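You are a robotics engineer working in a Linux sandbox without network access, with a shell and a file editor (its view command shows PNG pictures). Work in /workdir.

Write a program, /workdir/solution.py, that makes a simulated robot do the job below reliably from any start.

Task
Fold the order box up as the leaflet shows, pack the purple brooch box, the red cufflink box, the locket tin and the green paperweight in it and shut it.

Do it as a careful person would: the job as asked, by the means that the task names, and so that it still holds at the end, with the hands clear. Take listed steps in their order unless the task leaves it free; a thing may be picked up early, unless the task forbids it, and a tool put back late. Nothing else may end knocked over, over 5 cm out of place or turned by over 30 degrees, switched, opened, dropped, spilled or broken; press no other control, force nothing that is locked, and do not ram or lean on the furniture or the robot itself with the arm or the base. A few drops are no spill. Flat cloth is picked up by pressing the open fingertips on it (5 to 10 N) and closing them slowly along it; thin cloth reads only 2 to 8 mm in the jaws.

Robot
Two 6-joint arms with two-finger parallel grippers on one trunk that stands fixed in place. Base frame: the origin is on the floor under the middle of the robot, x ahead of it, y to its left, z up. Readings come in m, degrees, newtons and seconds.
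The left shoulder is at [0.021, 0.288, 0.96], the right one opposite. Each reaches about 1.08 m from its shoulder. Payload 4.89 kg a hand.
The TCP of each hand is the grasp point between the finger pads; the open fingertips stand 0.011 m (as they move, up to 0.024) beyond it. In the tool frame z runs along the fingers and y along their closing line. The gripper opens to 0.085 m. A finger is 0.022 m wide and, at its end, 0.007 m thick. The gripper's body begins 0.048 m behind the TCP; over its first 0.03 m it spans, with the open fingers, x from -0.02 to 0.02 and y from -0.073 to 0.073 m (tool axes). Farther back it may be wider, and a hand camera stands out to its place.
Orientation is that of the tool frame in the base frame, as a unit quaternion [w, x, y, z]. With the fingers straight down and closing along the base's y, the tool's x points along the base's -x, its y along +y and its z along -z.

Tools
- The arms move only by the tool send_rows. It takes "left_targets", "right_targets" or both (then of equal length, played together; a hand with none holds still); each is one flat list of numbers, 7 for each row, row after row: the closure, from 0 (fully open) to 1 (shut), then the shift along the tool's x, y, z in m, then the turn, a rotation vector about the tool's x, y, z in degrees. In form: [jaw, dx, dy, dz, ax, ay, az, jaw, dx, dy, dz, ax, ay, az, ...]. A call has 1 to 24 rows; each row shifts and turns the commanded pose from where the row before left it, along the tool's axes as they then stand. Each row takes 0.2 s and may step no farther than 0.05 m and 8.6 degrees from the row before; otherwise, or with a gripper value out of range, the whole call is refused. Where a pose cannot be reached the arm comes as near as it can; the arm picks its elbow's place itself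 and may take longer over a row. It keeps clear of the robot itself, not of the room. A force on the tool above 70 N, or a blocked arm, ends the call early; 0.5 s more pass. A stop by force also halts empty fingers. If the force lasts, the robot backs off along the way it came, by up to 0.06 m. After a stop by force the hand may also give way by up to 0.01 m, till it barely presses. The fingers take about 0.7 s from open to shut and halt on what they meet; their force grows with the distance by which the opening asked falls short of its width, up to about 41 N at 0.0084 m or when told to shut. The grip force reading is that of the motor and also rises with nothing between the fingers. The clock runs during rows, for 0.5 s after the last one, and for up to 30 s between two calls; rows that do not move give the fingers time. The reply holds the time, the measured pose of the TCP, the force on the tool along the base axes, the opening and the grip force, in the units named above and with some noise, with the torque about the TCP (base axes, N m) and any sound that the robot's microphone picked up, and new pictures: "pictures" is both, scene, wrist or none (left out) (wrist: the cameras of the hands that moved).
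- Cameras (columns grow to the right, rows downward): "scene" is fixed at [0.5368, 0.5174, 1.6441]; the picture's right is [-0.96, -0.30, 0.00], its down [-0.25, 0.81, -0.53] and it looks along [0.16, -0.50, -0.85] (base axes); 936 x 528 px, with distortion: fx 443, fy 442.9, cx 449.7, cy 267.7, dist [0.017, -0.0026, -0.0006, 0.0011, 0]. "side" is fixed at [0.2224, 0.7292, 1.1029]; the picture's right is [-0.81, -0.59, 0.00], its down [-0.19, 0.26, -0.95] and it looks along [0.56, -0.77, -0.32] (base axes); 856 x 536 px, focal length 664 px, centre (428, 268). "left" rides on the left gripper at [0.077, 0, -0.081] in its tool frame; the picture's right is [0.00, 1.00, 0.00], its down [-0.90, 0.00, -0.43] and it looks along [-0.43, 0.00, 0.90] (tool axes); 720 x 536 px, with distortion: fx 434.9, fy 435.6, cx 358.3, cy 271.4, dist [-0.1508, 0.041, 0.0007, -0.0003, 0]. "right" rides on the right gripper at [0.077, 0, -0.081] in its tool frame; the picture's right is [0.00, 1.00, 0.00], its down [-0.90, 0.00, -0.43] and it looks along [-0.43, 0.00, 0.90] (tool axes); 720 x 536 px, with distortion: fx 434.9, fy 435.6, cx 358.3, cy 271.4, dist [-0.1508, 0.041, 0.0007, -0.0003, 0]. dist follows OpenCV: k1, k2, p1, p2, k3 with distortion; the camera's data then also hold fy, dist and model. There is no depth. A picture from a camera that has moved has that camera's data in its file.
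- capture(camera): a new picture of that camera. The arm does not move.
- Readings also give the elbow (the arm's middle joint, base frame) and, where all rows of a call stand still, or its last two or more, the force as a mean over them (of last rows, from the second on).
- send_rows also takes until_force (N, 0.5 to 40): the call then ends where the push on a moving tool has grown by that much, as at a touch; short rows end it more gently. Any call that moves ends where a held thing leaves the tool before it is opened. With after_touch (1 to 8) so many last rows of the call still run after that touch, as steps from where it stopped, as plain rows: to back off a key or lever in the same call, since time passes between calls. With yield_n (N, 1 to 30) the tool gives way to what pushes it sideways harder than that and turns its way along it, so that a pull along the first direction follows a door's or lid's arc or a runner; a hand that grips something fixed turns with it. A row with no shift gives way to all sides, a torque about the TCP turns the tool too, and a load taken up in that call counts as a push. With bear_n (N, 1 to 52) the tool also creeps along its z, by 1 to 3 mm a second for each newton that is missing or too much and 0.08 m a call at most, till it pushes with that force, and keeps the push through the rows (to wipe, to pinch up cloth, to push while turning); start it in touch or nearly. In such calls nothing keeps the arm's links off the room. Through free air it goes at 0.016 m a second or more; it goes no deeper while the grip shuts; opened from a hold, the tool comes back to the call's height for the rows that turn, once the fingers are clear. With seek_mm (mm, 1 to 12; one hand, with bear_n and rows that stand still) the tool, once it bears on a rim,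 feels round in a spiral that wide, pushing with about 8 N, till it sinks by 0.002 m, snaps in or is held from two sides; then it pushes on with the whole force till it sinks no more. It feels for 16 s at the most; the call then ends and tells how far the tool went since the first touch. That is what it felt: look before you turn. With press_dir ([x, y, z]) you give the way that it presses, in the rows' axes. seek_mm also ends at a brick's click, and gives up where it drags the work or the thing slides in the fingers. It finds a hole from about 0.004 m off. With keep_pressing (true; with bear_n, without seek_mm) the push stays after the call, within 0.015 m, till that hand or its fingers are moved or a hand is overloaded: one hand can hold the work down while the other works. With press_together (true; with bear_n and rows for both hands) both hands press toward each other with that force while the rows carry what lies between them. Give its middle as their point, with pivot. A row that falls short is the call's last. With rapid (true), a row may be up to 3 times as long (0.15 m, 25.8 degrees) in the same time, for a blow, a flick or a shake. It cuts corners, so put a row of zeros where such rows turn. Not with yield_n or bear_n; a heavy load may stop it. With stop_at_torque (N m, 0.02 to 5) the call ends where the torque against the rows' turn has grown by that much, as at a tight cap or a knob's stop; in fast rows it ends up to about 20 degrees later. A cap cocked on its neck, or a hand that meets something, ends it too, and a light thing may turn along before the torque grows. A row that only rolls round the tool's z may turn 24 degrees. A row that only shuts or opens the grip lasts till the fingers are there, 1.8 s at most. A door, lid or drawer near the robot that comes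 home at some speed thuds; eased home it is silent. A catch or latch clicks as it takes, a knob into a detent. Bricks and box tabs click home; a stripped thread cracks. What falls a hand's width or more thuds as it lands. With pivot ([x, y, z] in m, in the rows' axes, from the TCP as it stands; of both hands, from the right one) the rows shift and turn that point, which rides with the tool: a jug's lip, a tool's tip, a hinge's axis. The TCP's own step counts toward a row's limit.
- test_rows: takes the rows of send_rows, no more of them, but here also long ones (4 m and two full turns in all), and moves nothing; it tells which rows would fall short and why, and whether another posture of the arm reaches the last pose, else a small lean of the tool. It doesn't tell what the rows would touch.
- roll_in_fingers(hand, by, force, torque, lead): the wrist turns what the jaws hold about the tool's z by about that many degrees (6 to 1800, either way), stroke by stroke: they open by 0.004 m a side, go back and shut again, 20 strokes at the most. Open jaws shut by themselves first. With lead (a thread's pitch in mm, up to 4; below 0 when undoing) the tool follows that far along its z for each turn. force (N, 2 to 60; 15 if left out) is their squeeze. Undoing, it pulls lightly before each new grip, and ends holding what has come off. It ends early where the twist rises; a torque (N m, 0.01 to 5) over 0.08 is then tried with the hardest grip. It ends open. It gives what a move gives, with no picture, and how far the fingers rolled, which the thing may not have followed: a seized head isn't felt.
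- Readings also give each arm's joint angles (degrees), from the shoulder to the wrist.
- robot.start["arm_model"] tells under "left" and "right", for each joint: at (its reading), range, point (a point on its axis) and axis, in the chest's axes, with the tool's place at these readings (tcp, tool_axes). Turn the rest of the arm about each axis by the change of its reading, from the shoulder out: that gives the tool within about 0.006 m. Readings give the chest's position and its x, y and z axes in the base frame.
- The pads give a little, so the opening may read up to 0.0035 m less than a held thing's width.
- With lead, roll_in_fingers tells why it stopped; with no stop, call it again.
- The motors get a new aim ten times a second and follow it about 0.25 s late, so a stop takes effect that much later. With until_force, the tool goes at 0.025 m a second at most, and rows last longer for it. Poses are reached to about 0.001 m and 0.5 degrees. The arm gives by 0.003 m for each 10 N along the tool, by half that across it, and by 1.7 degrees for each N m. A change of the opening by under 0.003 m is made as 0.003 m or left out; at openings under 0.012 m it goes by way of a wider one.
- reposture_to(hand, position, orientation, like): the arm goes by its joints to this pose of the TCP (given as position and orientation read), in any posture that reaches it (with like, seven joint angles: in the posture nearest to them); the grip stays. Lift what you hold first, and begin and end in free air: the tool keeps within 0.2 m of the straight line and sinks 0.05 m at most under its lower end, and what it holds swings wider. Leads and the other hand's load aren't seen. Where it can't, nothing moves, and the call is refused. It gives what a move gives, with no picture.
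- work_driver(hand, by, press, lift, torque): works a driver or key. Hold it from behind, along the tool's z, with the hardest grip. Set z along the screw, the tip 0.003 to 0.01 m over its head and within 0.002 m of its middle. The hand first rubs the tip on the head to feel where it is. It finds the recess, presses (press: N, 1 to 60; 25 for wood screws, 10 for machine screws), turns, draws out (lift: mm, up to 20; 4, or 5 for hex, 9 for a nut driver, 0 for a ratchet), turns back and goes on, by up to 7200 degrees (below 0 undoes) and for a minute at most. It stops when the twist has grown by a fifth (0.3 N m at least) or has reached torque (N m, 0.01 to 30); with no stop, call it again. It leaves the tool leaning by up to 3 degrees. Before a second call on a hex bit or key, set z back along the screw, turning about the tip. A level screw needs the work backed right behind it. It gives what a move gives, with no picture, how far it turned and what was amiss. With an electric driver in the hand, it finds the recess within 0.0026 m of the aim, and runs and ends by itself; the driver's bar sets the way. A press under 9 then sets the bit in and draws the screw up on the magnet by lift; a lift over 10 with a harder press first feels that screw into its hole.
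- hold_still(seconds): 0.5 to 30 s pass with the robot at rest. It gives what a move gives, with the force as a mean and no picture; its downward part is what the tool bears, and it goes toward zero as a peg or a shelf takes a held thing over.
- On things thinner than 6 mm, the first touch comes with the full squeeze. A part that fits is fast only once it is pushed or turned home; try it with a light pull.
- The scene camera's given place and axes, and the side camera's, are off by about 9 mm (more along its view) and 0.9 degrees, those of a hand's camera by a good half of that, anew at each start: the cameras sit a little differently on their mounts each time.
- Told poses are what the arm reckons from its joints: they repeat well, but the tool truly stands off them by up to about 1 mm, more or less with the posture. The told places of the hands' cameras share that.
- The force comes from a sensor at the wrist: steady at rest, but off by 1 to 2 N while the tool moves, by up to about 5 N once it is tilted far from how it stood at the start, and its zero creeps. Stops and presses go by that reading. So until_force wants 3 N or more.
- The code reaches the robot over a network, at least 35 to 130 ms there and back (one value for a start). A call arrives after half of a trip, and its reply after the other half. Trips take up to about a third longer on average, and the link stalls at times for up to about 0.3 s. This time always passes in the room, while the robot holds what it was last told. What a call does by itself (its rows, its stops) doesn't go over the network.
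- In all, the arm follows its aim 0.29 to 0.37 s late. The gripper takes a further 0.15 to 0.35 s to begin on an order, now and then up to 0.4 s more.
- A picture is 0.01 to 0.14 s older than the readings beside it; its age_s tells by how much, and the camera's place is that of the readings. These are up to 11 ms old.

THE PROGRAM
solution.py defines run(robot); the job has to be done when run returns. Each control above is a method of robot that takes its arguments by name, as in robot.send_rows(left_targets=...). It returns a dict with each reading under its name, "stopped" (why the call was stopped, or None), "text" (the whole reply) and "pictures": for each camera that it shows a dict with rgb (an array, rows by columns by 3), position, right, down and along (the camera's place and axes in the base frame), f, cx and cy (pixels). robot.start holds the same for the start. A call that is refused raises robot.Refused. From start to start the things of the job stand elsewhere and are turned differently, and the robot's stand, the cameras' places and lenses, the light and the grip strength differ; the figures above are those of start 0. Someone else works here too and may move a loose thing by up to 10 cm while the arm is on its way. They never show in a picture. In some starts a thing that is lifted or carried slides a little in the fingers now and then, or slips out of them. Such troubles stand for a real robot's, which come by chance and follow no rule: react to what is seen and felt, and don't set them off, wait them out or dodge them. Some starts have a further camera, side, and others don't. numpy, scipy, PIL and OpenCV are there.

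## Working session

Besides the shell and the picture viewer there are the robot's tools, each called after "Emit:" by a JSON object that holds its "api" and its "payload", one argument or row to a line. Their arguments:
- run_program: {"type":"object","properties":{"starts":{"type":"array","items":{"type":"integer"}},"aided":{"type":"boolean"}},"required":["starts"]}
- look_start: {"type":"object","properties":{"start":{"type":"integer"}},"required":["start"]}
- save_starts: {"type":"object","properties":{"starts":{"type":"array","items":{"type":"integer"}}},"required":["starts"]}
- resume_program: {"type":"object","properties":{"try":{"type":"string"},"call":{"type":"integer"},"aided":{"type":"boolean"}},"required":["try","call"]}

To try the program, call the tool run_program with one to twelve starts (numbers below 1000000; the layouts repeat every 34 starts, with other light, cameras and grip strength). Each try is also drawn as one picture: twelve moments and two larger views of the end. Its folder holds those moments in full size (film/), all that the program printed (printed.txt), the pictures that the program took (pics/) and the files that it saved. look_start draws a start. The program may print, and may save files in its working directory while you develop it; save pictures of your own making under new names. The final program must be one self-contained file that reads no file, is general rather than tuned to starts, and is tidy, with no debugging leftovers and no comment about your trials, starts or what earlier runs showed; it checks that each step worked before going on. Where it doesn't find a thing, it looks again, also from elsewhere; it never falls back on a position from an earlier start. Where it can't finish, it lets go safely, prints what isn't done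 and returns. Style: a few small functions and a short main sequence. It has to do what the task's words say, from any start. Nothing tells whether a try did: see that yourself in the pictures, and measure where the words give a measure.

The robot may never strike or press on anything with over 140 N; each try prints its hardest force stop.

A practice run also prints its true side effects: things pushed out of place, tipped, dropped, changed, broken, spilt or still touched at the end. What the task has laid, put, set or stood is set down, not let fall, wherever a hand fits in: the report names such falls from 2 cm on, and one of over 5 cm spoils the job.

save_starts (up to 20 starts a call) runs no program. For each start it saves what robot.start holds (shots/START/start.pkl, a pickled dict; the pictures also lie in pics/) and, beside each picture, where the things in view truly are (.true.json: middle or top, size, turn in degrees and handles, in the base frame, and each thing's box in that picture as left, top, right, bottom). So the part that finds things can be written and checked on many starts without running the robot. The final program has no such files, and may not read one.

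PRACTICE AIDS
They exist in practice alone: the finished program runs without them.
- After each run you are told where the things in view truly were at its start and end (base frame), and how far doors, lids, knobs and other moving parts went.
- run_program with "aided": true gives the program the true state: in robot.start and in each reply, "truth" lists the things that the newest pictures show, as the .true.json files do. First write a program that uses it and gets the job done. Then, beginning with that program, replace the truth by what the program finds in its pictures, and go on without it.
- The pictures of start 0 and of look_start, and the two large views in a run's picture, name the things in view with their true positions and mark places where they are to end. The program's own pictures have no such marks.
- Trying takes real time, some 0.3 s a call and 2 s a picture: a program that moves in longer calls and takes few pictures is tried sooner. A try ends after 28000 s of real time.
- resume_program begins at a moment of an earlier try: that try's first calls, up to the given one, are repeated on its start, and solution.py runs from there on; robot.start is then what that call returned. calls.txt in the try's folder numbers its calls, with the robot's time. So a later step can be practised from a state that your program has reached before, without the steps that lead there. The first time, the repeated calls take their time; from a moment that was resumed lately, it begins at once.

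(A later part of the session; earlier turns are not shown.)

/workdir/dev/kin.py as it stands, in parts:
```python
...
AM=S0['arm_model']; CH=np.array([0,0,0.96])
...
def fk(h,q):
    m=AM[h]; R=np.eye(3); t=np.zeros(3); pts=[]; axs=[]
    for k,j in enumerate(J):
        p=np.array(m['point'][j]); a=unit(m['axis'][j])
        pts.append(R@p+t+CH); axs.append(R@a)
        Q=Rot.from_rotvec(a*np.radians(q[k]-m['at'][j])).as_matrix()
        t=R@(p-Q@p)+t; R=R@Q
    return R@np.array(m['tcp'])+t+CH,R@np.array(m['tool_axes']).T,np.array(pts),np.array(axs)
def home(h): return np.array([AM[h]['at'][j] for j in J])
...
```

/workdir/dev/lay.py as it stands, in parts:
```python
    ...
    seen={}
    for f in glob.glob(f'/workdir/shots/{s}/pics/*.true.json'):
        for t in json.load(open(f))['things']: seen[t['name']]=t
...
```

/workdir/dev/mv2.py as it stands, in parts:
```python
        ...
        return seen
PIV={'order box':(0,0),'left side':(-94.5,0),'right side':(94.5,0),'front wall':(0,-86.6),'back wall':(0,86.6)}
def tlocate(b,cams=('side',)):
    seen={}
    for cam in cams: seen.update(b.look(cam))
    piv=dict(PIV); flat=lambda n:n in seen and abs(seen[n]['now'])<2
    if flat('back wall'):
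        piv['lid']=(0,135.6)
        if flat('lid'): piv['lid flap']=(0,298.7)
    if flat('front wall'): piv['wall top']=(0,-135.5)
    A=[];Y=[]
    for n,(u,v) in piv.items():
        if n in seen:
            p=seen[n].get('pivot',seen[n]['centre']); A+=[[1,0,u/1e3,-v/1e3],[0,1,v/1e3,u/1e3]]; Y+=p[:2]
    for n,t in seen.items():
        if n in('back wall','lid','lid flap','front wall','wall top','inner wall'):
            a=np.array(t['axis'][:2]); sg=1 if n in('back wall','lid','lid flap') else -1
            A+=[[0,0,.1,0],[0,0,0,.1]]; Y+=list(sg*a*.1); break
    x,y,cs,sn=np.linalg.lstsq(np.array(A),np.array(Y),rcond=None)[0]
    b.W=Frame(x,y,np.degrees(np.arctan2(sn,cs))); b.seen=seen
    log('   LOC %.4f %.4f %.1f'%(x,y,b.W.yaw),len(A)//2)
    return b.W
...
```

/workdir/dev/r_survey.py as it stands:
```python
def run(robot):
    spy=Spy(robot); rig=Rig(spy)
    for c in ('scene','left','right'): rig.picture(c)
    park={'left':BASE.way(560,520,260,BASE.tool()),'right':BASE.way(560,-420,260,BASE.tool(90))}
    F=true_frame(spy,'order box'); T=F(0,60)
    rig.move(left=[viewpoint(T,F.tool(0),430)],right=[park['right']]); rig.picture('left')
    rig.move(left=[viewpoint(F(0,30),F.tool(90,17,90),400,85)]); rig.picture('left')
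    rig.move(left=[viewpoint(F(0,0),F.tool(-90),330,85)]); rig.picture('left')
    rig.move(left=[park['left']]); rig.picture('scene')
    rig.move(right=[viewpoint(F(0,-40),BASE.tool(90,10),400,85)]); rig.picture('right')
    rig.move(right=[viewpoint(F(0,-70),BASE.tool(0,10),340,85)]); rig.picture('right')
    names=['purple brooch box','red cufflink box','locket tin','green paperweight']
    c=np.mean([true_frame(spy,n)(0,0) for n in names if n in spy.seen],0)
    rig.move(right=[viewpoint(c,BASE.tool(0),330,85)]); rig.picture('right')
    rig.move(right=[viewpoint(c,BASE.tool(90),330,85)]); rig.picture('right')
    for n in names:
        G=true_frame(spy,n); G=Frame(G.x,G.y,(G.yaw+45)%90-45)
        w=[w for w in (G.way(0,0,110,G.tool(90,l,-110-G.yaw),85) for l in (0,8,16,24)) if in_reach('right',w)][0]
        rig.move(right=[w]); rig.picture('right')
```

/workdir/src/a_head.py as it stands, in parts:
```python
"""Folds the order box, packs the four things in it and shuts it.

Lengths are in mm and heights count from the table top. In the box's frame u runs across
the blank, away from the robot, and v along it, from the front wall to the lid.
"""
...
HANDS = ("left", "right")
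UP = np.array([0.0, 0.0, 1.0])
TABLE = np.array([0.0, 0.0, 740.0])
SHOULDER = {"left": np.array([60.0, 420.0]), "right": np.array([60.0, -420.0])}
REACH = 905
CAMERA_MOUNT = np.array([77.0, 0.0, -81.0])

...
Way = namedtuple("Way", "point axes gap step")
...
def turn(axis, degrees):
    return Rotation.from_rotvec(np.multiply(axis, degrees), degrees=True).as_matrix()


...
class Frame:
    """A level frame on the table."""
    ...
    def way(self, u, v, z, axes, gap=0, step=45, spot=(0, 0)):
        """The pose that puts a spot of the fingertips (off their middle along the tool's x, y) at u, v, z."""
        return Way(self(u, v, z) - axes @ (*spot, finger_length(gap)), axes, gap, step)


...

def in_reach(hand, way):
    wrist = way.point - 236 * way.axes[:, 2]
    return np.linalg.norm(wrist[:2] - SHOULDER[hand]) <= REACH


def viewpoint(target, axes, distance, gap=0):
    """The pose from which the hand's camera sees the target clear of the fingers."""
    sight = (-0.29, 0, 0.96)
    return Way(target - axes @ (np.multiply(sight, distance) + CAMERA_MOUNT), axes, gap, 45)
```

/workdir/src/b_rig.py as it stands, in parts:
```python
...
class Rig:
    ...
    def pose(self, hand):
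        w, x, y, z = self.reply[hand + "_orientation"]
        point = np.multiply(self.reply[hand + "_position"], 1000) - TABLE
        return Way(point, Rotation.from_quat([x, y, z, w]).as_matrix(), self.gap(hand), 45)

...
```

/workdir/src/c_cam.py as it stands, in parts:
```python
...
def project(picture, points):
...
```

View /tmp/s.png

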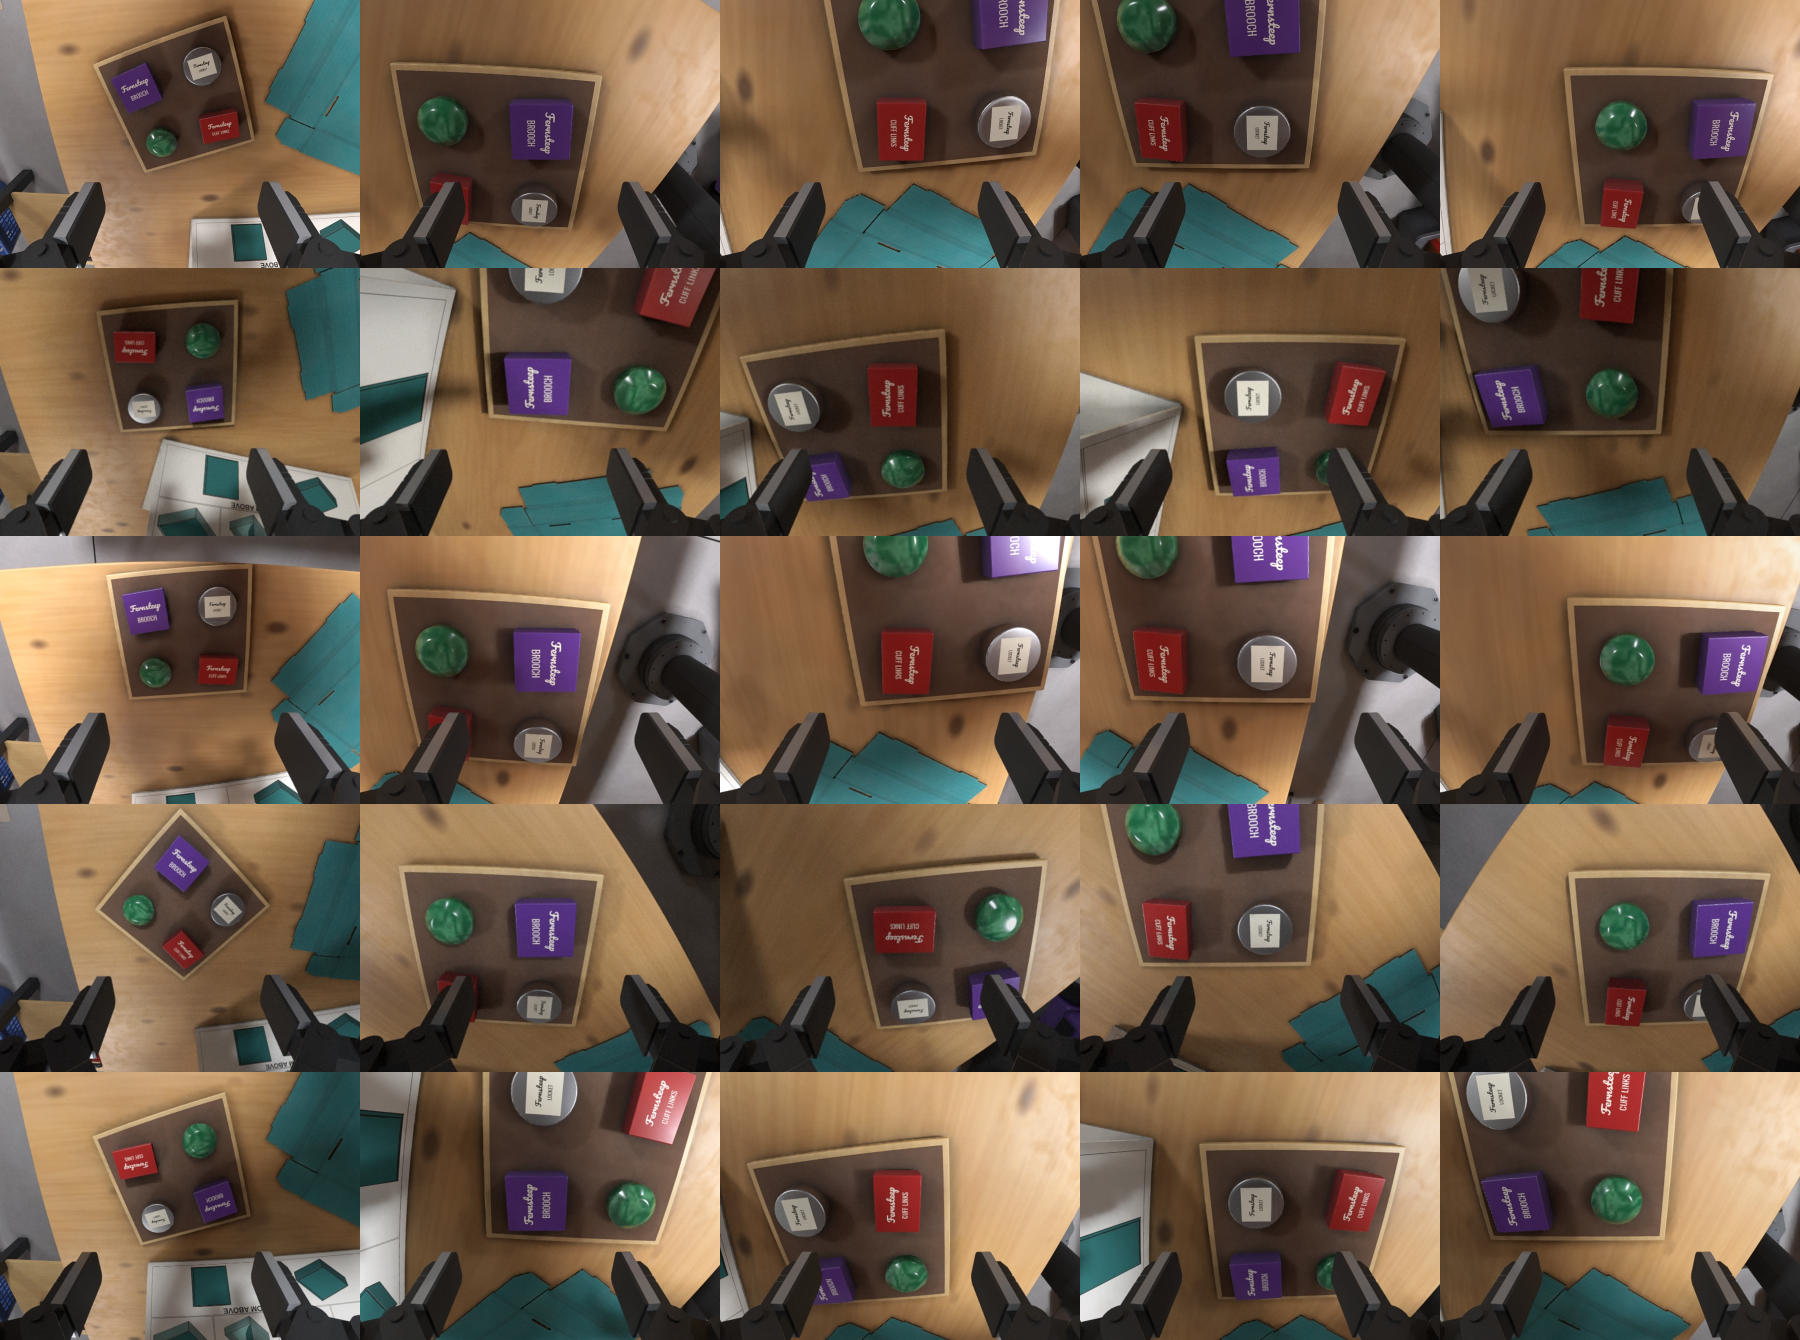

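```bash
cd /workdir; cat > dev/data.py <<'E'
import glob,json,pickle,re,sys,os
src=''.join(open(f).read() for f in sorted(glob.glob('/workdir/src/[a-y]_*.py')))
exec(compile(src,'src','exec'))
np.set_printoptions(suppress=True, linewidth=200)
def load(path):
    path=path.replace('.png','')
    p=json.load(open(path+'.json')); p['rgb']=cv2.imread(path+'.png')[:,:,::-1].copy()
    p['position']=np.array(p['position'])*1000-TABLE
    p['axes']=np.column_stack([p['right'],p['down'],p['along']]); p['camera']=path.split('_')[-1]; p['path']=path
    return p
def truth(d):
    seen={}
    for f in sorted(glob.glob(d+'/truth_*')+glob.glob(d+'/pics/*.true.json')):
        j=json.load(open(f)); j=j['things'] if isinstance(j,dict) else j
        seen.update({t['name'].replace('order box ',''):t for t in j})
    return seen
def pics(d,first=False): return [load(f) for f in sorted(glob.glob(d+'/pics/*.png')) if first or '/000_' not in f]
PIV={'order box':(0,0),'left side':(-94.5,0),'right side':(94.5,0),'front wall':(0,-86.6),'back wall':(0,86.6)}
FLAT={'lid':(0,135.6),'lid flap':(0,298.7),'wall top':(0,-135.5),'inner wall':(0,-142.3)}
def true_pose(seen,flat=True):
    A=[];Y=[]
    for n,(u,v) in {**PIV,**(FLAT if flat else {})}.items():
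        if n in seen:
            p=seen[n].get('pivot',seen[n]['centre']); A+=[[1,0,u,-v],[0,1,v,u]]; Y+=[p[0]*1e3,p[1]*1e3]
    x,y,c,s=np.linalg.lstsq(np.array(A,float),np.array(Y),rcond=None)[0]
    return np.array([x,y,np.degrees(np.arctan2(s,c))])
SURVEY=sorted(glob.glob('/workdir/runs/032_*')); SHOTS=['/workdir/shots/%d'%i for i in range(34)]
NAMES=['purple brooch box','red cufflink box','locket tin','green paperweight']
E
cat > /tmp/c.py <<'E'
import sys; sys.path.insert(0,'/workdir/dev')
from data import *
st={}
for d in SURVEY+SHOTS:
    T=truth(d); F=Frame(*true_pose(T))
    for p in pics(d,d in SHOTS):
        if p['camera'] not in HANDS: continue
        hsv=cv2.cvtColor(cv2.blur(p['rgb'],(3,3)).astype(np.float32)/255,cv2.COLOR_RGB2HSV)
        def add(n,P,ok=lambda q:True):
            uv=project(p,P).round().astype(int); k=(uv[:,0]>5)&(uv[:,0]<715)&(uv[:,1]>5)&(uv[:,1]<350)
            if k.mean()>(0.9 if n not in('teal','wood') else 0.3):
                q=hsv[uv[k,1],uv[k,0]]; q[:,0]=(q[:,0]+30)%360-30
                st.setdefault(n,[]).append(np.percentile(q,[10,50,90],axis=0))
        g=np.random.rand(400,2)*2-1
        add('teal',np.array([F(u*85,v*200+70,3) for u,v in g]))
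        add('wood',np.array([F(165+u*10,v*130+100,0) for u,v in g]))
        if d in SURVEY and all(n in T for n in NAMES) and p['position'][2]<240:
            for n in NAMES:
                c=np.array(T[n]['centre'])*1000-TABLE+(0,0,9); a=np.random.rand(200)*6.3
                add(n,c+np.c_[np.cos(a),np.sin(a),0*a]*np.random.rand(200,1)*15)
                if 'tin' in n: add('ring',c+np.c_[np.cos(a),np.sin(a),0*a]*20)
            c=np.mean([T[n]['centre'] for n in NAMES],0)*1000-TABLE-(0,0,10)
            add('tray',c+np.c_[g*12,0*g[:,0]])
for n,a in st.items():
    a=np.array(a); print(n,len(a))
    for k,c in enumerate('hsv'): print('   ',c,'p10:',np.percentile(a[:,0,k],[0,5,50]).round(2),'med:',np.percentile(a[:,1,k],[0,5,50,95,100]).round(2),'p90:',np.percentile(a[:,2,k],[50,95,100]).round(2))
E
python3 /tmp/c.py
```

```text
teal 79
    h p10: [164.56 170.85 180.  ] med: [165.82 172.68 180.99 184.69 185.9 ] p90: [182.12 185.46 186.67]
    s p10: [0.43 0.44 0.47] med: [0.46 0.47 0.5  0.53 0.54] p90: [0.53 0.57 0.57]
    v p10: [0.18 0.2  0.43] med: [0.25 0.3  0.48 0.6  0.65] p90: [0.52 0.63 0.69]
wood 47
    h p10: [-15.     3.    30.61] med: [28.89 29.11 31.79 33.13 33.88] p90: [ 32.41  95.42 260.  ]
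    s p10: [0.01 0.04 0.49] med: [0.48 0.49 0.52 0.57 0.58] p90: [0.53 0.58 0.59]
    v p10: [0.15 0.18 0.59] med: [0.37 0.49 0.66 0.84 0.86] p90: [0.7  0.86 0.87]
purple brooch box 18
    h p10: [-13.64 -10.26 268.92] med: [266.12 266.87 274.54 284.84 288.  ] p90: [304.2  314.4  318.34]
    s p10: [0.09 0.12 0.14] med: [0.37 0.4  0.55 0.61 0.62] p90: [0.61 0.64 0.66]
    v p10: [0.24 0.26 0.33] med: [0.24 0.27 0.35 0.56 0.6 ] p90: [0.56 0.82 0.83]
green paperweight 23
    h p10: [ 62.84 107.75 137.56] med: [132.   132.77 141.08 147.1  148.36] p90: [144.31 149.67 166.07]
    s p10: [0.18 0.25 0.41] med: [0.39 0.42 0.47 0.52 0.53] p90: [0.58 0.63 0.65]
    v p10: [0.19 0.23 0.29] med: [0.23 0.27 0.34 0.46 0.51] p90: [0.38 0.52 0.68]
tray 28
    h p10: [16.36 16.36 18.69] med: [18.   18.26 20.66 22.67 22.76] p90: [22.37 24.49 24.55]
    s p10: [0.32 0.33 0.39] med: [0.34 0.35 0.42 0.51 0.51] p90: [0.44 0.53 0.53]
    v p10: [0.19 0.19 0.25] med: [0.2  0.21 0.26 0.37 0.39] p90: [0.27 0.4  0.41]
red cufflink box 18
    h p10: [-3.04 -0.51  0.72] med: [-1.42  0.2   1.9   5.29  6.21] p90: [10.89 19.03 19.5 ]
    s p10: [0.18 0.23 0.3 ] med: [0.42 0.52 0.76 0.81 0.81] p90: [0.8  0.88 0.89]
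    v p10: [0.28 0.29 0.43] med: [0.3  0.3  0.45 0.7  0.81] p90: [0.59 0.88 0.93]
locket tin 16
    h p10: [ 9.47  9.87 28.32] med: [25.   25.41 36.4  44.7  45.  ] p90: [37.68 47.57 48.  ]
    s p10: [0.06 0.06 0.13] med: [0.08 0.08 0.14 0.23 0.24] p90: [0.17 0.26 0.3 ]
    v p10: [0.26 0.27 0.37] med: [0.51 0.52 0.62 0.83 0.88] p90: [0.66 0.86 0.89]
ring 13
    h p10: [-18.  -16.2   0. ] med: [12.63 13.05 19.09 34.4  36.  ] p90: [ 33.6 168.6 241.5]
    s p10: [0.01 0.02 0.06] med: [0.07 0.07 0.15 0.25 0.3 ] p90: [0.29 0.47 0.48]
    v p10: [0.09 0.13 0.23] med: [0.26 0.26 0.29 0.47 0.54] p90: [0.61 0.84 0.89]
```

```bash
cd /workdir; python3 - <<'E'
s=open('src/a_head.py').read()
s=s.replace('''SHOULDER = {"left": np.array([60.0, 420.0]), "right": np.array([60.0, -420.0])}
REACH = 905
''','''SHOULDER = {"left": np.array([60.0, 420.0, 220.0]), "right": np.array([60.0, -420.0, 220.0])}
''')
a=s.index('def in_reach'); b=s.index('def viewpoint')
s=s[:a]+'''def in_reach(hand, way):
    """Whether upper arm and forearm, 817 mm together, get to the wrist with some bend left."""
    fingers = way.axes[:, 2]
    wrist = way.point - 142 * fingers - SHOULDER[hand]
    swing = np.arctan2(wrist[1], wrist[0]) + np.arcsin(133 / np.hypot(*wrist[:2])) * np.sign(SHOULDER[hand][1])
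    plane = np.array([(np.cos(swing), np.sin(swing), 0), UP])
    out, up = plane @ fingers
    return np.linalg.norm(plane @ wrist - 100 * np.array([-up, out]) / np.hypot(out, up)) <= 808


'''+s[b:]
open('src/a_head.py','w').write(s)
E
cat > /tmp/k.py <<'E'
import sys; sys.path.insert(0,'/workdir/dev')
import kin
from data import *
rng=np.random.default_rng(0)
for h in HANDS:
  for _ in range(6):
    q=kin.home(h)+rng.normal(0,20,6)
    p,R,pts,ax=kin.fk(h,q); way=Way(p*1000-TABLE,R,0,1)
    fingers = way.axes[:, 2]
    wrist = way.point - 142 * fingers - SHOULDER[h]
    swing = np.arctan2(wrist[1], wrist[0]) + np.arcsin(133 / np.hypot(*wrist[:2])) * np.sign(SHOULDER[h][1])
    plane = np.array([(np.cos(swing), np.sin(swing), 0), UP])
    out, up = plane @ fingers
    print(h,np.linalg.norm(plane @ wrist - 100 * np.array([-up, out]) / np.hypot(out, up)).round(1), np.sqrt(425**2+392**2+2*425*392*np.cos(np.radians(q[2]))).round(1))
print(kin.AM['left']['range'],kin.AM['right']['range'])
import pickle
for i in range(0,34,3):
    s=pickle.load(open(f'/workdir/shots/{i}/start.pkl','rb')); print(i,s['left_position'],s['right_position'],s['chest position'],s['left_orientation'],np.round(s['arm_model']['left']['point'][0],3))
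E
python3 /tmp/k.py
```

```text
left 445.4 487.6
left 564.0 626.4
left 633.0 673.1
left 584.0 570.7
left 575.8 630.0
left 552.9 573.9
right 434.9 439.7
right 427.1 500.1
right 400.5 489.6
right 454.9 481.3
right 226.4 319.8
right 357.3 457.6
[[-170.0, 170.0], [-95.0, 112.0], [0.0, 0.0], [2.0, 164.0], [-66.0, 273.0], [-170.0, 170.0], [-175.0, 175.0]] [[-170.0, 170.0], [-95.0, 112.0], [0.0, 0.0], [2.0, 164.0], [-66.0, 273.0], [-170.0, 170.0], [-175.0, 175.0]]
0 [0.5871, 0.1265, 0.9869] [0.5934, -0.3936, 1.0442] [0.0002, 0.0, 0.9601] [-0.001, 0.0, 1.0, 0.0] [0.06 0.42 0.  ]
3 [0.5786, 0.1822, 1.0343] [0.655, -0.2697, 1.0715] [0.0001, 0.0, 0.9602] [0.0, 0.0, 1.0, 0.0] [0.06 0.42 0.  ]
6 [0.7105, 0.3593, 1.0246] [0.5025, -0.2477, 1.0558] [-0.0, -0.0, 0.9601] [0.0, -0.001, 1.0, -0.001] [0.06 0.42 0.  ]
9 [0.514, 0.2237, 1.0439] [0.6427, -0.2956, 1.0524] [-0.0, -0.0, 0.96] [0.0, 0.0, 1.0, 0.0] [0.06 0.42 0.  ]
12 [0.501, 0.2526, 1.0741] [0.6004, -0.3166, 0.9998] [0.0, 0.0002, 0.9601] [0.0, -0.002, 1.0, 0.0] [0.06 0.42 0.  ]
15 [0.6077, 0.1886, 1.0613] [0.6928, -0.374, 1.0004] [-0.0001, -0.0001, 0.96] [0.0, 0.0, 1.0, 0.0] [0.06 0.42 0.  ]
18 [0.6228, 0.4218, 0.9975] [0.5205, -0.2074, 1.0414] [0.0002, -0.0001, 0.96] [0.0, 0.0, 1.0, 0.0] [0.06 0.42 0.  ]
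21 [0.6535, 0.226, 1.0466] [0.5225, -0.2052, 0.9977] [-0.0001, 0.0001, 0.9603] [0.0, 0.0, 1.0, 0.0] [0.06 0.42 0.  ]
24 [0.5357, 0.1654, 1.0543] [0.6516, -0.3845, 1.0553] [0.0001, -0.0, 0.9601] [0.0, 0.0, 1.0, 0.0] [0.06 0.42 0.  ]
27 [0.6295, 0.1471, 1.0247] [0.5594, -0.2632, 1.0514] [0.0, 0.0001, 0.96] [0.0, 0.0, 1.0, 0.0] [0.06 0.42 0.  ]
30 [0.6075, 0.2663, 1.0126] [0.5128, -0.2271, 0.9954] [-0.0001, -0.0001, 0.96] [0.0, 0.0, 1.0, 0.0] [0.06 0.42 0.  ]
33 [0.6524, 0.2181, 1.0436] [0.5901, -0.197, 1.0075] [0.0, -0.0001, 0.96] [0.0, 0.0, 1.0, 0.0] [0.06 0.42 0.  ]
```

```bash
cd /workdir; cat > /tmp/k.py <<'E'
import sys; sys.path.insert(0,'/workdir/dev')
import kin
from data import *
rng=np.random.default_rng(0)
for h in HANDS:
  q=kin.home(h); q[0]=0; p,R,pts,ax=kin.fk(h,q); print(q); print(np.c_[pts*1000,ax].round(2),p*1000)
  for _ in range(4):
    q=kin.home(h)+rng.normal(0,20,6); q[2]=rng.uniform(5,50); q[1]+=40
    p,R,pts,ax=kin.fk(h,q); way=Way(p*1000-TABLE,R,0,1)
    fingers = way.axes[:, 2]
    wrist = way.point - 142 * fingers - SHOULDER[h]
    o=[]
    for sg in (1,-1):
        swing = np.arctan2(wrist[1], wrist[0]) + np.arcsin(133 / np.hypot(*wrist[:2])) * sg
        plane = np.array([(np.cos(swing), np.sin(swing), 0), UP])
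        out, up = plane @ fingers
        o+=[np.degrees(swing),np.linalg.norm(plane @ wrist - 100 * np.array([-up, out]) / np.hypot(out, up))]
    print(h,q.round(0),np.round(o,1), np.sqrt(425**2+392**2+2*425*392*np.cos(np.radians(q[2]))).round(1))
E
python3 /tmp/k.py
```

```text
[  0.    16.61  94.04 110.59  89.94  16.25]
[[  60.    420.    960.      0.      0.     -1.  ]
 [  60.02  281.99  960.      0.      1.      0.  ]
 [ 181.51  413.02 1367.3     0.      1.      0.  ]
 [ 548.28  412.95 1229.1    -0.     -1.      0.  ]
 [ 548.31  285.99 1229.1     1.     -0.     -0.  ]
 [ 648.24  285.85 1129.      0.      0.      1.  ]] [648.07608888 285.69525813 986.9       ]
left [ 19.  54.  32. 113.  79.  23.] [-20.1 804.2 -37.4 804.9] 784.8
left [ 35.  43.   7.  98.  91. -30.] [-35.2 830.  -56.  829.3] 815.7
left [ -9.  42.   6. 104.  98.  37.] [  9.7 838.6 -11.4 836.9] 815.8
left [ 44.  43.  49. 129.  92.   1.] [-43.4 771.6 -61.8 770.5] 743.2
[  0.     5.    99.34 104.37  90.   -11.72]
[[  60.   -420.    960.      0.      0.      1.  ]
 [  60.   -282.03  960.     -0.      1.      0.  ]
 [  97.06 -413.03 1383.4    -0.      1.      0.  ]
 [ 476.85 -412.95 1286.3     0.     -1.      0.  ]
 [ 476.88 -286.   1286.3    -1.     -0.     -0.  ]
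 [ 576.86 -286.01 1186.3     0.      0.     -1.  ]] [ 576.96075994 -285.98946802 1044.3       ]
right [-21.  49.  29. 100.  87.  -1.] [ -2.4 790.8 -20.4 790.8] 791.7
right [ -5.  32.  19. 120. 120. -37.] [ 14.5 828.7  -8.9 833.4] 805.2
right [ 15.  61.   9.  98. 119.  27.] [ 29.6 817.7  12.  819.4] 814.6
right [ 15.  52.  12. 104. 103. -37.] [ 31.4 827.6  13.1 829.4] 812.7
```

```bash
cd /workdir; sed -i 's/way.point - 142 \* fingers/way.point - 242 * fingers/; s/np.arcsin(133 /np.arcsin(134 /' src/a_head.py /tmp/k.py; python3 /tmp/k.py | grep -E "^(left|right)"
cat > src/c_cam.py <<'E'
# ---------------------------------------------------------------- pictures

COLOURS = {"teal": (160, 194, 0.3, 1), "purple": (245, 320, 0.25, 1), "red": (-14, 11, 0.5, 1),
           "green": (90, 157, 0.25, 1), "silver": (-30, 330, 0, 0.28), "wood": (22, 45, 0.3, 1)}


def remounted(picture, error):
    """The picture with its camera shifted (mm) and turned (degrees) along its own axes."""
    axes = picture["axes"]
    return {**picture, "position": picture["position"] + axes @ error[:3], "axes": axes @ turn(error[3:], 1)}


def project(picture, points):
    x, y, depth = np.moveaxis((points - picture["position"]) @ picture["axes"], -1, 0)
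    x, y = (np.clip(c / np.maximum(depth, 1), -3, 3) for c in (x, y))
    k1, k2, p1, p2, k3 = picture.get("dist", np.zeros(5))
    r2 = np.minimum(x * x + y * y, 2)
    gain = 1 + r2 * (k1 + r2 * (k2 + r2 * k3))
    column = x * gain + 2 * p1 * x * y + p2 * (r2 + 2 * x * x)
    row = y * gain + 2 * p2 * x * y + p1 * (r2 + 2 * y * y)
    return np.stack([picture["f"] * column + picture["cx"], picture.get("fy", picture["f"]) * row + picture["cy"]], -1)


def sample(image, pixels, outside=0):
    return map_coordinates(image, [pixels[..., 1], pixels[..., 0]], output=float, order=1, cval=outside)


def grown(mask, pixels):
    return cv2.dilate(mask, cv2.getStructuringElement(cv2.MORPH_ELLIPSE, (2 * pixels + 1,) * 2))


def solid(mask):
    """The mask without slits and holes."""
    mask = cv2.morphologyEx(mask, cv2.MORPH_CLOSE, np.ones((5, 5), np.uint8))
    return cv2.drawContours(mask, cv2.findContours(mask, cv2.RETR_EXTERNAL, cv2.CHAIN_APPROX_SIMPLE)[0], -1, 1, -1)


def distances(mask):
    """For each pixel, how far it lies outside the mask's rim; negative inside."""
    outside, inside = (cv2.distanceTransform(m, cv2.DIST_L2, cv2.DIST_MASK_PRECISE) for m in (1 - mask, mask))
    return outside - inside + mask - 0.5


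def segmented(picture, colour):
    """Adds the patches of a colour, and the ground: what surely is neither that nor the robot."""
    smooth = cv2.GaussianBlur(picture["rgb"].astype(np.float32) / 255, (0, 0), 0.7)
    hue, saturation, value = cv2.split(cv2.cvtColor(smooth, cv2.COLOR_RGB2HSV))
    first, last, palest, deepest = COLOURS[colour]
    mask = ((hue - first) % 360 <= last - first) & (palest <= saturation) & (saturation <= deepest) & (value > 0.05)
    mask = cv2.morphologyEx(mask.astype(np.uint8), cv2.MORPH_OPEN, np.ones((3, 3), np.uint8))
    ground = ((saturation > 0.3) & (value > 0.1)).astype(np.uint8)
    ground = cv2.morphologyEx(ground & (1 - mask), cv2.MORPH_OPEN, np.ones((3, 3), np.uint8))
    mask = solid(mask) if colour != "silver" else cv2.morphologyEx(mask, cv2.MORPH_CLOSE, np.ones((7, 7), np.uint8))
    return {**picture, "mask": mask, "ground": ground & (1 - mask), "distance": distances(mask)}


def painted(shape, polygons):
    """A mask of convex shapes, each given by points in pixels."""
    mask = np.zeros(shape, np.uint8)
    for pixels in polygons:
        cv2.fillConvexPoly(mask, cv2.convexHull(np.round(pixels * 16).astype(np.int32)), 1, shift=4)
    return solid(mask)


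def silhouette(picture, body):
    return painted(picture["mask"].shape, [project(picture, part) for part in body.parts(picture["position"])])


def misfit(picture, body):
    """Pixels that speak against the body being as given, for each one that speaks for it."""
    inside = silhouette(picture, body)
    band = cv2.dilate(inside, np.ones((41, 41), np.uint8)) - inside
    return (np.sum(inside & picture["ground"]) + np.sum(band & picture["mask"]) + 50) / (np.sum(inside & picture["mask"]) + 1)


def from_above(picture, image, xs, ys, z=0):
    """An image in the picture's pixels, laid on a level grid: rows along y, columns along x."""
    return sample(image, project(picture, np.dstack(np.broadcast_arrays(xs, ys[:, None], z)))).astype(np.float32)


def searched(picture, body, within, turns):
    """The body, put where its outline matches the picture best, and how well it does (up to 1)."""
    eye, cell, cells = picture["position"], body.size / 100, 100
    grid = np.arange(-cells - within // cell, cells + within // cell + 1) * cell
    evidence = from_above(picture, picture["mask"] - picture["ground"].astype(float), body.x + grid, body.y + grid, body.top)
    best = 0, body
    for yaw in body.yaw + np.array(turns):
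        rays = [part - eye for part in body.at(body.x, body.y, yaw).parts(eye)]
        shadows = [(eye + ray * (body.top - eye[2]) / ray[:, 2:] - body(0, 0))[:, :2] / cell + cells for ray in rays]
        inside = painted((2 * cells + 1,) * 2, shadows)
        band = grown(inside, 8) - inside
        pattern = (inside / inside.sum() - band / band.sum()).astype(np.float32) / 2
        _, score, _, (column, row) = cv2.minMaxLoc(cv2.matchTemplate(evidence, pattern, cv2.TM_CCORR))
        if score > best[0]:
            best = score, body.at(body.x + grid[column + cells], body.y + grid[row + cells], yaw)
    return best[1], best[0]


def fitted(views, values, spread):
    """The values for which the outlines in views(values), pairs of picture and body, lie on the patches' rims."""
    def pixels(values):
        return [(picture, body, project(picture, np.vstack(body.parts(picture["position"]))))
                for picture, body in views(values)]

    def errors(values):
        return np.concatenate([sample(picture["distance"], points[rim]) - 0.6
                               for (picture, _, points), rim in zip(pixels(values), rims)] + [3 * (values - start) / spread])

    start = values
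    for scale in (6, 2, 1):
        rims = [(sample(distances(silhouette(picture, body)), points, -9) > -1.3)
                & (sample(grown(picture["ground"], 3 + scale), points) > 0.5) for picture, body, points in pixels(values)]
        values = least_squares(errors, values, loss="cauchy", f_scale=scale, x_scale=spread, ftol=1e-3, max_nfev=20).x
    return values


E
cat > src/d_box.py <<'E'
# ---------------------------------------------------------------- the box and the things

def densely(corners, step=6):
    corners = np.array(corners, float)
    points = np.vstack([np.linspace(a, b, int(np.linalg.norm(b - a) / step) + 1, endpoint=False)
                        for a, b in zip(corners, np.roll(corners, -1, 0))])
    return np.column_stack([points, np.zeros(len(points))])


def blank_panels():
    """For each panel of the flat blank: its parent, a point on its crease, the way out from there, its outline."""
    def across(*half):
        return densely(half + tuple((-u, v) for u, v in half[::-1]))

    panels = {
        "floor": (None, (0, 0), (0, 1), across((94.5, -86.6), (94.5, 86.6))),
        "front": ("floor", (0, -86.6), (0, -1), across((96, -86.6), (96, -135.5))),
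        "rim": ("front", (0, -135.5), (0, -1), across((93, -135.5), (93, -142.3))),
        "inner": ("rim", (0, -142.3), (0, -1), across((93, -142.3), (89.5, -189.5))),
        "back": ("floor", (0, 86.6), (0, 1), across((95, 86.6), (95, 135.6))),
        "lid": ("back", (0, 135.6), (0, 1), across((90.5, 135.6), (90.5, 298.7))),
        "flap": ("lid", (0, 298.7), (0, 1), across((87, 298.7), (75, 339.7))),
    }
    outlines = {
        "side": [(94.5, -83.2), (144, -83.2), (144, 83.2), (94.5, 83.2)],
        "front ear": [(97, -83.2), (142, -83.2), (142, -125), (132, -144), (97, -144)],
        "back ear": [(97, 83.2), (142, 83.2), (142, 122), (132, 140.5), (97, 140.5)],
        "wing": [(90, 142), (103, 146), (111, 152), (123, 168), (131, 186), (131, 275), (90, 291)],
        "tab": [(35, -189.5), (70, -189.5), (68, -192), (37, -192)],
    }
    for end, s in ENDS.items():
        creases = {"side": ("floor", (s * 94.5, 0), (s, 0)), "wing": ("lid", (s * 90, 0), (s, 0)),
                   "front ear": (end + " side", (0, -83.2), (0, -1)), "back ear": (end + " side", (0, 83.2), (0, 1)),
                   "tab": ("inner", (0, 0), (0, 1))}
        panels.update({f"{end} {name}": (*creases[name], densely(outlines[name]) * (s, 1, 1)) for name in creases})
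    return panels


ENDS = {"near": -1, "far": 1}
PANELS = blank_panels()


class Box(Frame):
    """The order box, with the angle that each crease is folded to."""
    colour, size, top = "teal", 380, 3

    def __init__(self, x, y, yaw, folds=None):
        super().__init__(x, y, yaw)
        self.folds = folds or {}

    def at(self, x, y, yaw, folds=()):
        return Box(x, y, yaw, {**self.folds, **dict(folds)})

    def parts(self, eye):
        """Each panel's outline on the face that is turned to the eye."""
        placed, parts = {None: (self.axes, self(0, 0, 1.5))}, []
        for name, (parent, crease, out, outline) in PANELS.items():
            axes, origin = placed[parent]
            folded = axes @ turn((out[1], -out[0], 0), self.folds.get(name, 0))
            origin = origin + (axes - folded) @ (*crease, 0)
            placed[name] = folded, origin
            parts.append(outline @ folded.T + origin + 1.5 * folded[:, 2] * np.sign((eye - origin) @ folded[:, 2]))
        return parts


E
python3 - <<'E'
s=open('/workdir/src/a_head.py').read()
s=s.replace('''    return Rotation.from_rotvec(np.multiply(axis, degrees), degrees=True).as_matrix()''','''    return cv2.Rodrigues(np.radians(np.multiply(axis, degrees, dtype=float)))[0]''')
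open('/workdir/src/a_head.py','w').write(s)
E
cat > /tmp/t2.py <<'E'
import sys,time; sys.path.insert(0,'/workdir/dev')
from data import *
out={}
for d in SURVEY:
    T=truth(d); tp=true_pose(T); P=pics(d); t0=time.time()
    sc=segmented(P[0],'teal'); b,score=searched(sc,Box(800,150,0),600,range(-180,180,6)); t1=time.time()
    V=[segmented(p,'teal') for p in P[3:6]+P[7:9]]
    b1,s1=searched(V[0],b,100,range(-12,13,2))
    def views(v): return [(remounted(p,v[3:9] if p['camera']=='left' else v[9:]),Box(*v[:3])) for p in V]
    v=fitted(views,np.r_[b1.x,b1.y,b1.yaw,np.zeros(12)],np.array([30,30,10]+([5]*3+[.6]*3)*2))
    print(d[-2:],len(V),'scene %.2f'%score,(np.array([b.x,b.y,b.yaw])-tp).round(0),'%.2f'%s1,(np.array([b1.x,b1.y,b1.yaw])-tp).round(0),(v[:3]-tp).round(2),v[3:].round(1),np.round([misfit(*q) for q in views(v)],3),'%.1f %.1f'%(t1-t0,time.time()-t1))
    out[d]=v
pickle.dump(out,open('/tmp/cal.pkl','wb'))
E
python3 /tmp/t2.py
```

```text
left [ 19.  54.  32. 113.  79.  23.] [-18.8 784.9 -37.2 785.3] 784.8
left [ 35.  43.   7.  98.  91. -30.] [-35.2 815.8 -58.5 815.5] 815.7
left [ -9.  42.   6. 104.  98.  37.] [  8.7 815.9 -15.3 814.7] 815.8
left [ 44.  43.  49. 129.  92.   1.] [-43.6 743.2 -63.5 742.5] 743.2
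right [-21.  49.  29. 100.  87.  -1.] [ -1.8 791.7 -20.9 791.7] 791.7
right [ -5.  32.  19. 120. 120. -37.] [ 22.  800.7  -4.6 805.3] 805.2
right [ 15.  61.   9.  98. 119.  27.] [ 33.7 815.5  15.2 814.6] 814.6
right [ 15.  52.  12. 104. 103. -37.] [ 34.5 811.9  14.6 812.7] 812.7
35 5 scene 0.90 [3. 0. 3.] 0.89 [-4. -4.  1.] [ 0.25 -0.33  0.17] [ 4.3  3.6 -3.6 -0.2  0.2 -0.3 -0.  -1.7  1.4 -0.2 -0.2 -0.1] [0.003 0.003 0.002 0.004 0.003] 1.6 1.2
36 3 scene 0.80 [ 9. -3. -0.] 0.91 [ 5.  1. -0.] [ 0.86 -0.16  0.94] [-0.4 -5.5 -0.2  0.   0.5 -0.6  0.   0.   0.   0.   0.   0. ] [0.003 0.002 0.002] 1.1 0.6
41 5 scene 0.79 [11. 12.  2.] 0.82 [ 4.  1. -0.] [ 0.73 -1.06 -0.13] [-0.9 -6.   2.5 -0.1  0.2 -0.2  7.   0.1  1.6  0.1  0.3  0.3] [0.003 0.002 0.002 0.003 0.003] 1.3 1.0
43 5 scene 0.91 [ 9.  5. -1.] 0.90 [-3. -2.  1.] [0.51 0.27 0.6 ] [ 3.2  1.4 -8.1 -0.3  0.3 -0.7 -7.8  3.7 10.5  0.3  0.3 -0.9] [0.002 0.002 0.001 0.003 0.002] 1.6 1.5
45 5 scene 0.86 [-19.  -6.   1.] 0.91 [ 0. -6.  1.] [ 0.72  1.17 -0.02] [ 4.6 -4.4  7.3 -0.2  0.3 -0.1 -5.4  5.4 -6.1  0.  -0.2  0.5] [0.002 0.002 0.001 0.002 0.007] 1.3 1.6
47 5 scene 0.85 [-16. -29.  -3.] 0.87 [-1.  2. -1.] [ 0.39 -0.09  0.61] [-5.1  0.4  0.5  0.   0.6 -1.   1.9  3.   6.8 -0.2 -0.2 -0.2] [0.002 0.002 0.001 0.003 0.002] 1.2 1.4
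49 5 scene 0.85 [ 35. 157. 183.] 0.83 [ 31. 142. 181.] [ 34.61 145.93 179.76] [-19.3 -55.  -22.1  -6.5   1.9  -0.2  -8.3 -10.6  -2.5  -1.6   2.2  -1.2] [0.102 0.099 0.083 0.094 0.08 ] 1.6 1.8
51 3 scene 0.93 [ 8. 14. -1.] 0.92 [-3. -1.  1.] [-0.    1.75  0.87] [ 1.8  0.  -6.2 -0.4  0.2 -0.5  0.   0.   0.   0.   0.   0. ] [0.003 0.002 0.001] 1.6 1.0
52 3 scene 0.87 [  6. -26.   4.] 0.88 [ 6. -3. -0.] [-0.28  1.38  0.45] [-3.2 -5.1 -4.2  0.   0.6 -0.4  0.   0.   0.   0.   0.   0. ] [0.004 0.003 0.002] 1.5 0.9
56 3 scene 0.83 [16. 28. -3.] 0.86 [ 5. -3.  1.] [0.39 0.59 0.33] [ 2.1 -1.2  5.7  0.5  0.1 -0.3  0.   0.   0.   0.   0.   0. ] [0.002 0.002 0.003] 1.5 1.1
57 3 scene 0.92 [-17. -22.   1.] 0.94 [2. 8. 1.] [ 0.31 -0.13  0.9 ] [-7.5  3.2  0.5  0.4 -0.2 -0.3  0.   0.   0.   0.   0.   0. ] [0.003 0.003 0.002] 1.6 0.9
62 5 scene 0.85 [-11. -25.  -1.] 0.90 [4. 6. 1.] [ 0.28 -0.45  0.27] [-7.4 -1.  -1.1 -0.3  0.  -0.   1.3  0.5 -2.7  0.3  0.1 -0.1] [0.002 0.002 0.002 0.003 0.003] 1.4 1.5
```

```bash
cd /workdir; cat > /tmp/t3.py <<'E'
import sys,time; sys.path.insert(0,'/workdir/dev')
from data import *
res=0.25; us=np.arange(0,160,res); vs=np.arange(-205,352,res); acc=0; cnt=0; rgb=0
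for d in SURVEY:
    T=truth(d); tp=true_pose(T); P=pics(d); b=Box(*tp)
    for p in P[3:6]+P[7:9]:
        p=segmented(p,'teal')
        v=fitted(lambda v:[(remounted(p,v),b)],np.zeros(6),np.array([10]*3+[1.5]*3)); q=remounted(p,v)
        for s in(1,-1):
            G=np.dstack(np.broadcast_arrays(s*us[:,None],vs,3.))@b.axes.T+b(0,0); uv=project(q,G)
            w=sample(grown(q['ground'],6),uv)>0.5
            dist=np.linalg.norm(G-q['position'],axis=2)
            acc=acc+w*np.clip(sample(q['distance'],uv)-0.6,-3,3)*dist/435; cnt=cnt+w
m=np.where(cnt>3,acc/np.maximum(cnt,1),-3)
np.save('/tmp/m.npy',m)
im=np.dstack([np.where(m<0,120,230).astype(np.uint8)]*3).copy()
for n,p in PANELS.items(): cv2.polylines(im,[np.round(np.c_[p[3][:,1]+205,p[3][:,0]]/res*16).astype(np.int32)],True,(0,0,255),1,shift=4)
im=im[200:]; h=im.shape[1]//2
cv2.imwrite('/tmp/s.png',np.vstack([im[:,:h],im[:,h:2*h]]))
c=max(cv2.findContours((m<0).astype(np.uint8),cv2.RETR_LIST,cv2.CHAIN_APPROX_NONE)[0],key=len)
c=cv2.approxPolyDP(c,2.2,True)[:,0]
print([(round(float(us[y]),1),round(float(vs[x]),1)) for x,y in c])
E
python3 /tmp/t3.py
```

```text
[(0.0, -189.8), (31.5, -189.5), (34.2, -190.0), (38.2, -192.5), (65.0, -192.8), (72.2, -189.8), (87.5, -189.2), (89.0, -187.5), (92.5, -138.2), (94.2, -137.0), (97.5, -137.0), (98.5, -138.0), (99.2, -142.0), (100.8, -143.2), (131.0, -143.2), (133.5, -141.0), (142.0, -122.2), (141.8, -87.2), (143.8, -82.0), (144.0, 16.8), (143.8, 81.2), (141.8, 88.2), (141.8, 120.2), (133.8, 136.8), (131.2, 139.5), (101.0, 140.0), (99.0, 138.8), (97.8, 135.0), (96.5, 134.0), (91.2, 138.5), (91.2, 141.2), (92.5, 143.0), (98.5, 144.5), (107.5, 150.8), (114.2, 158.2), (124.0, 173.2), (130.8, 187.2), (130.8, 274.2), (128.5, 277.2), (97.5, 289.2), (91.5, 292.8), (90.0, 297.5), (85.5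, 300.0), (84.2, 302.0), (74.5, 336.2), (72.5, 339.0), (70.2, 339.8), (0.0, 339.5)]
```

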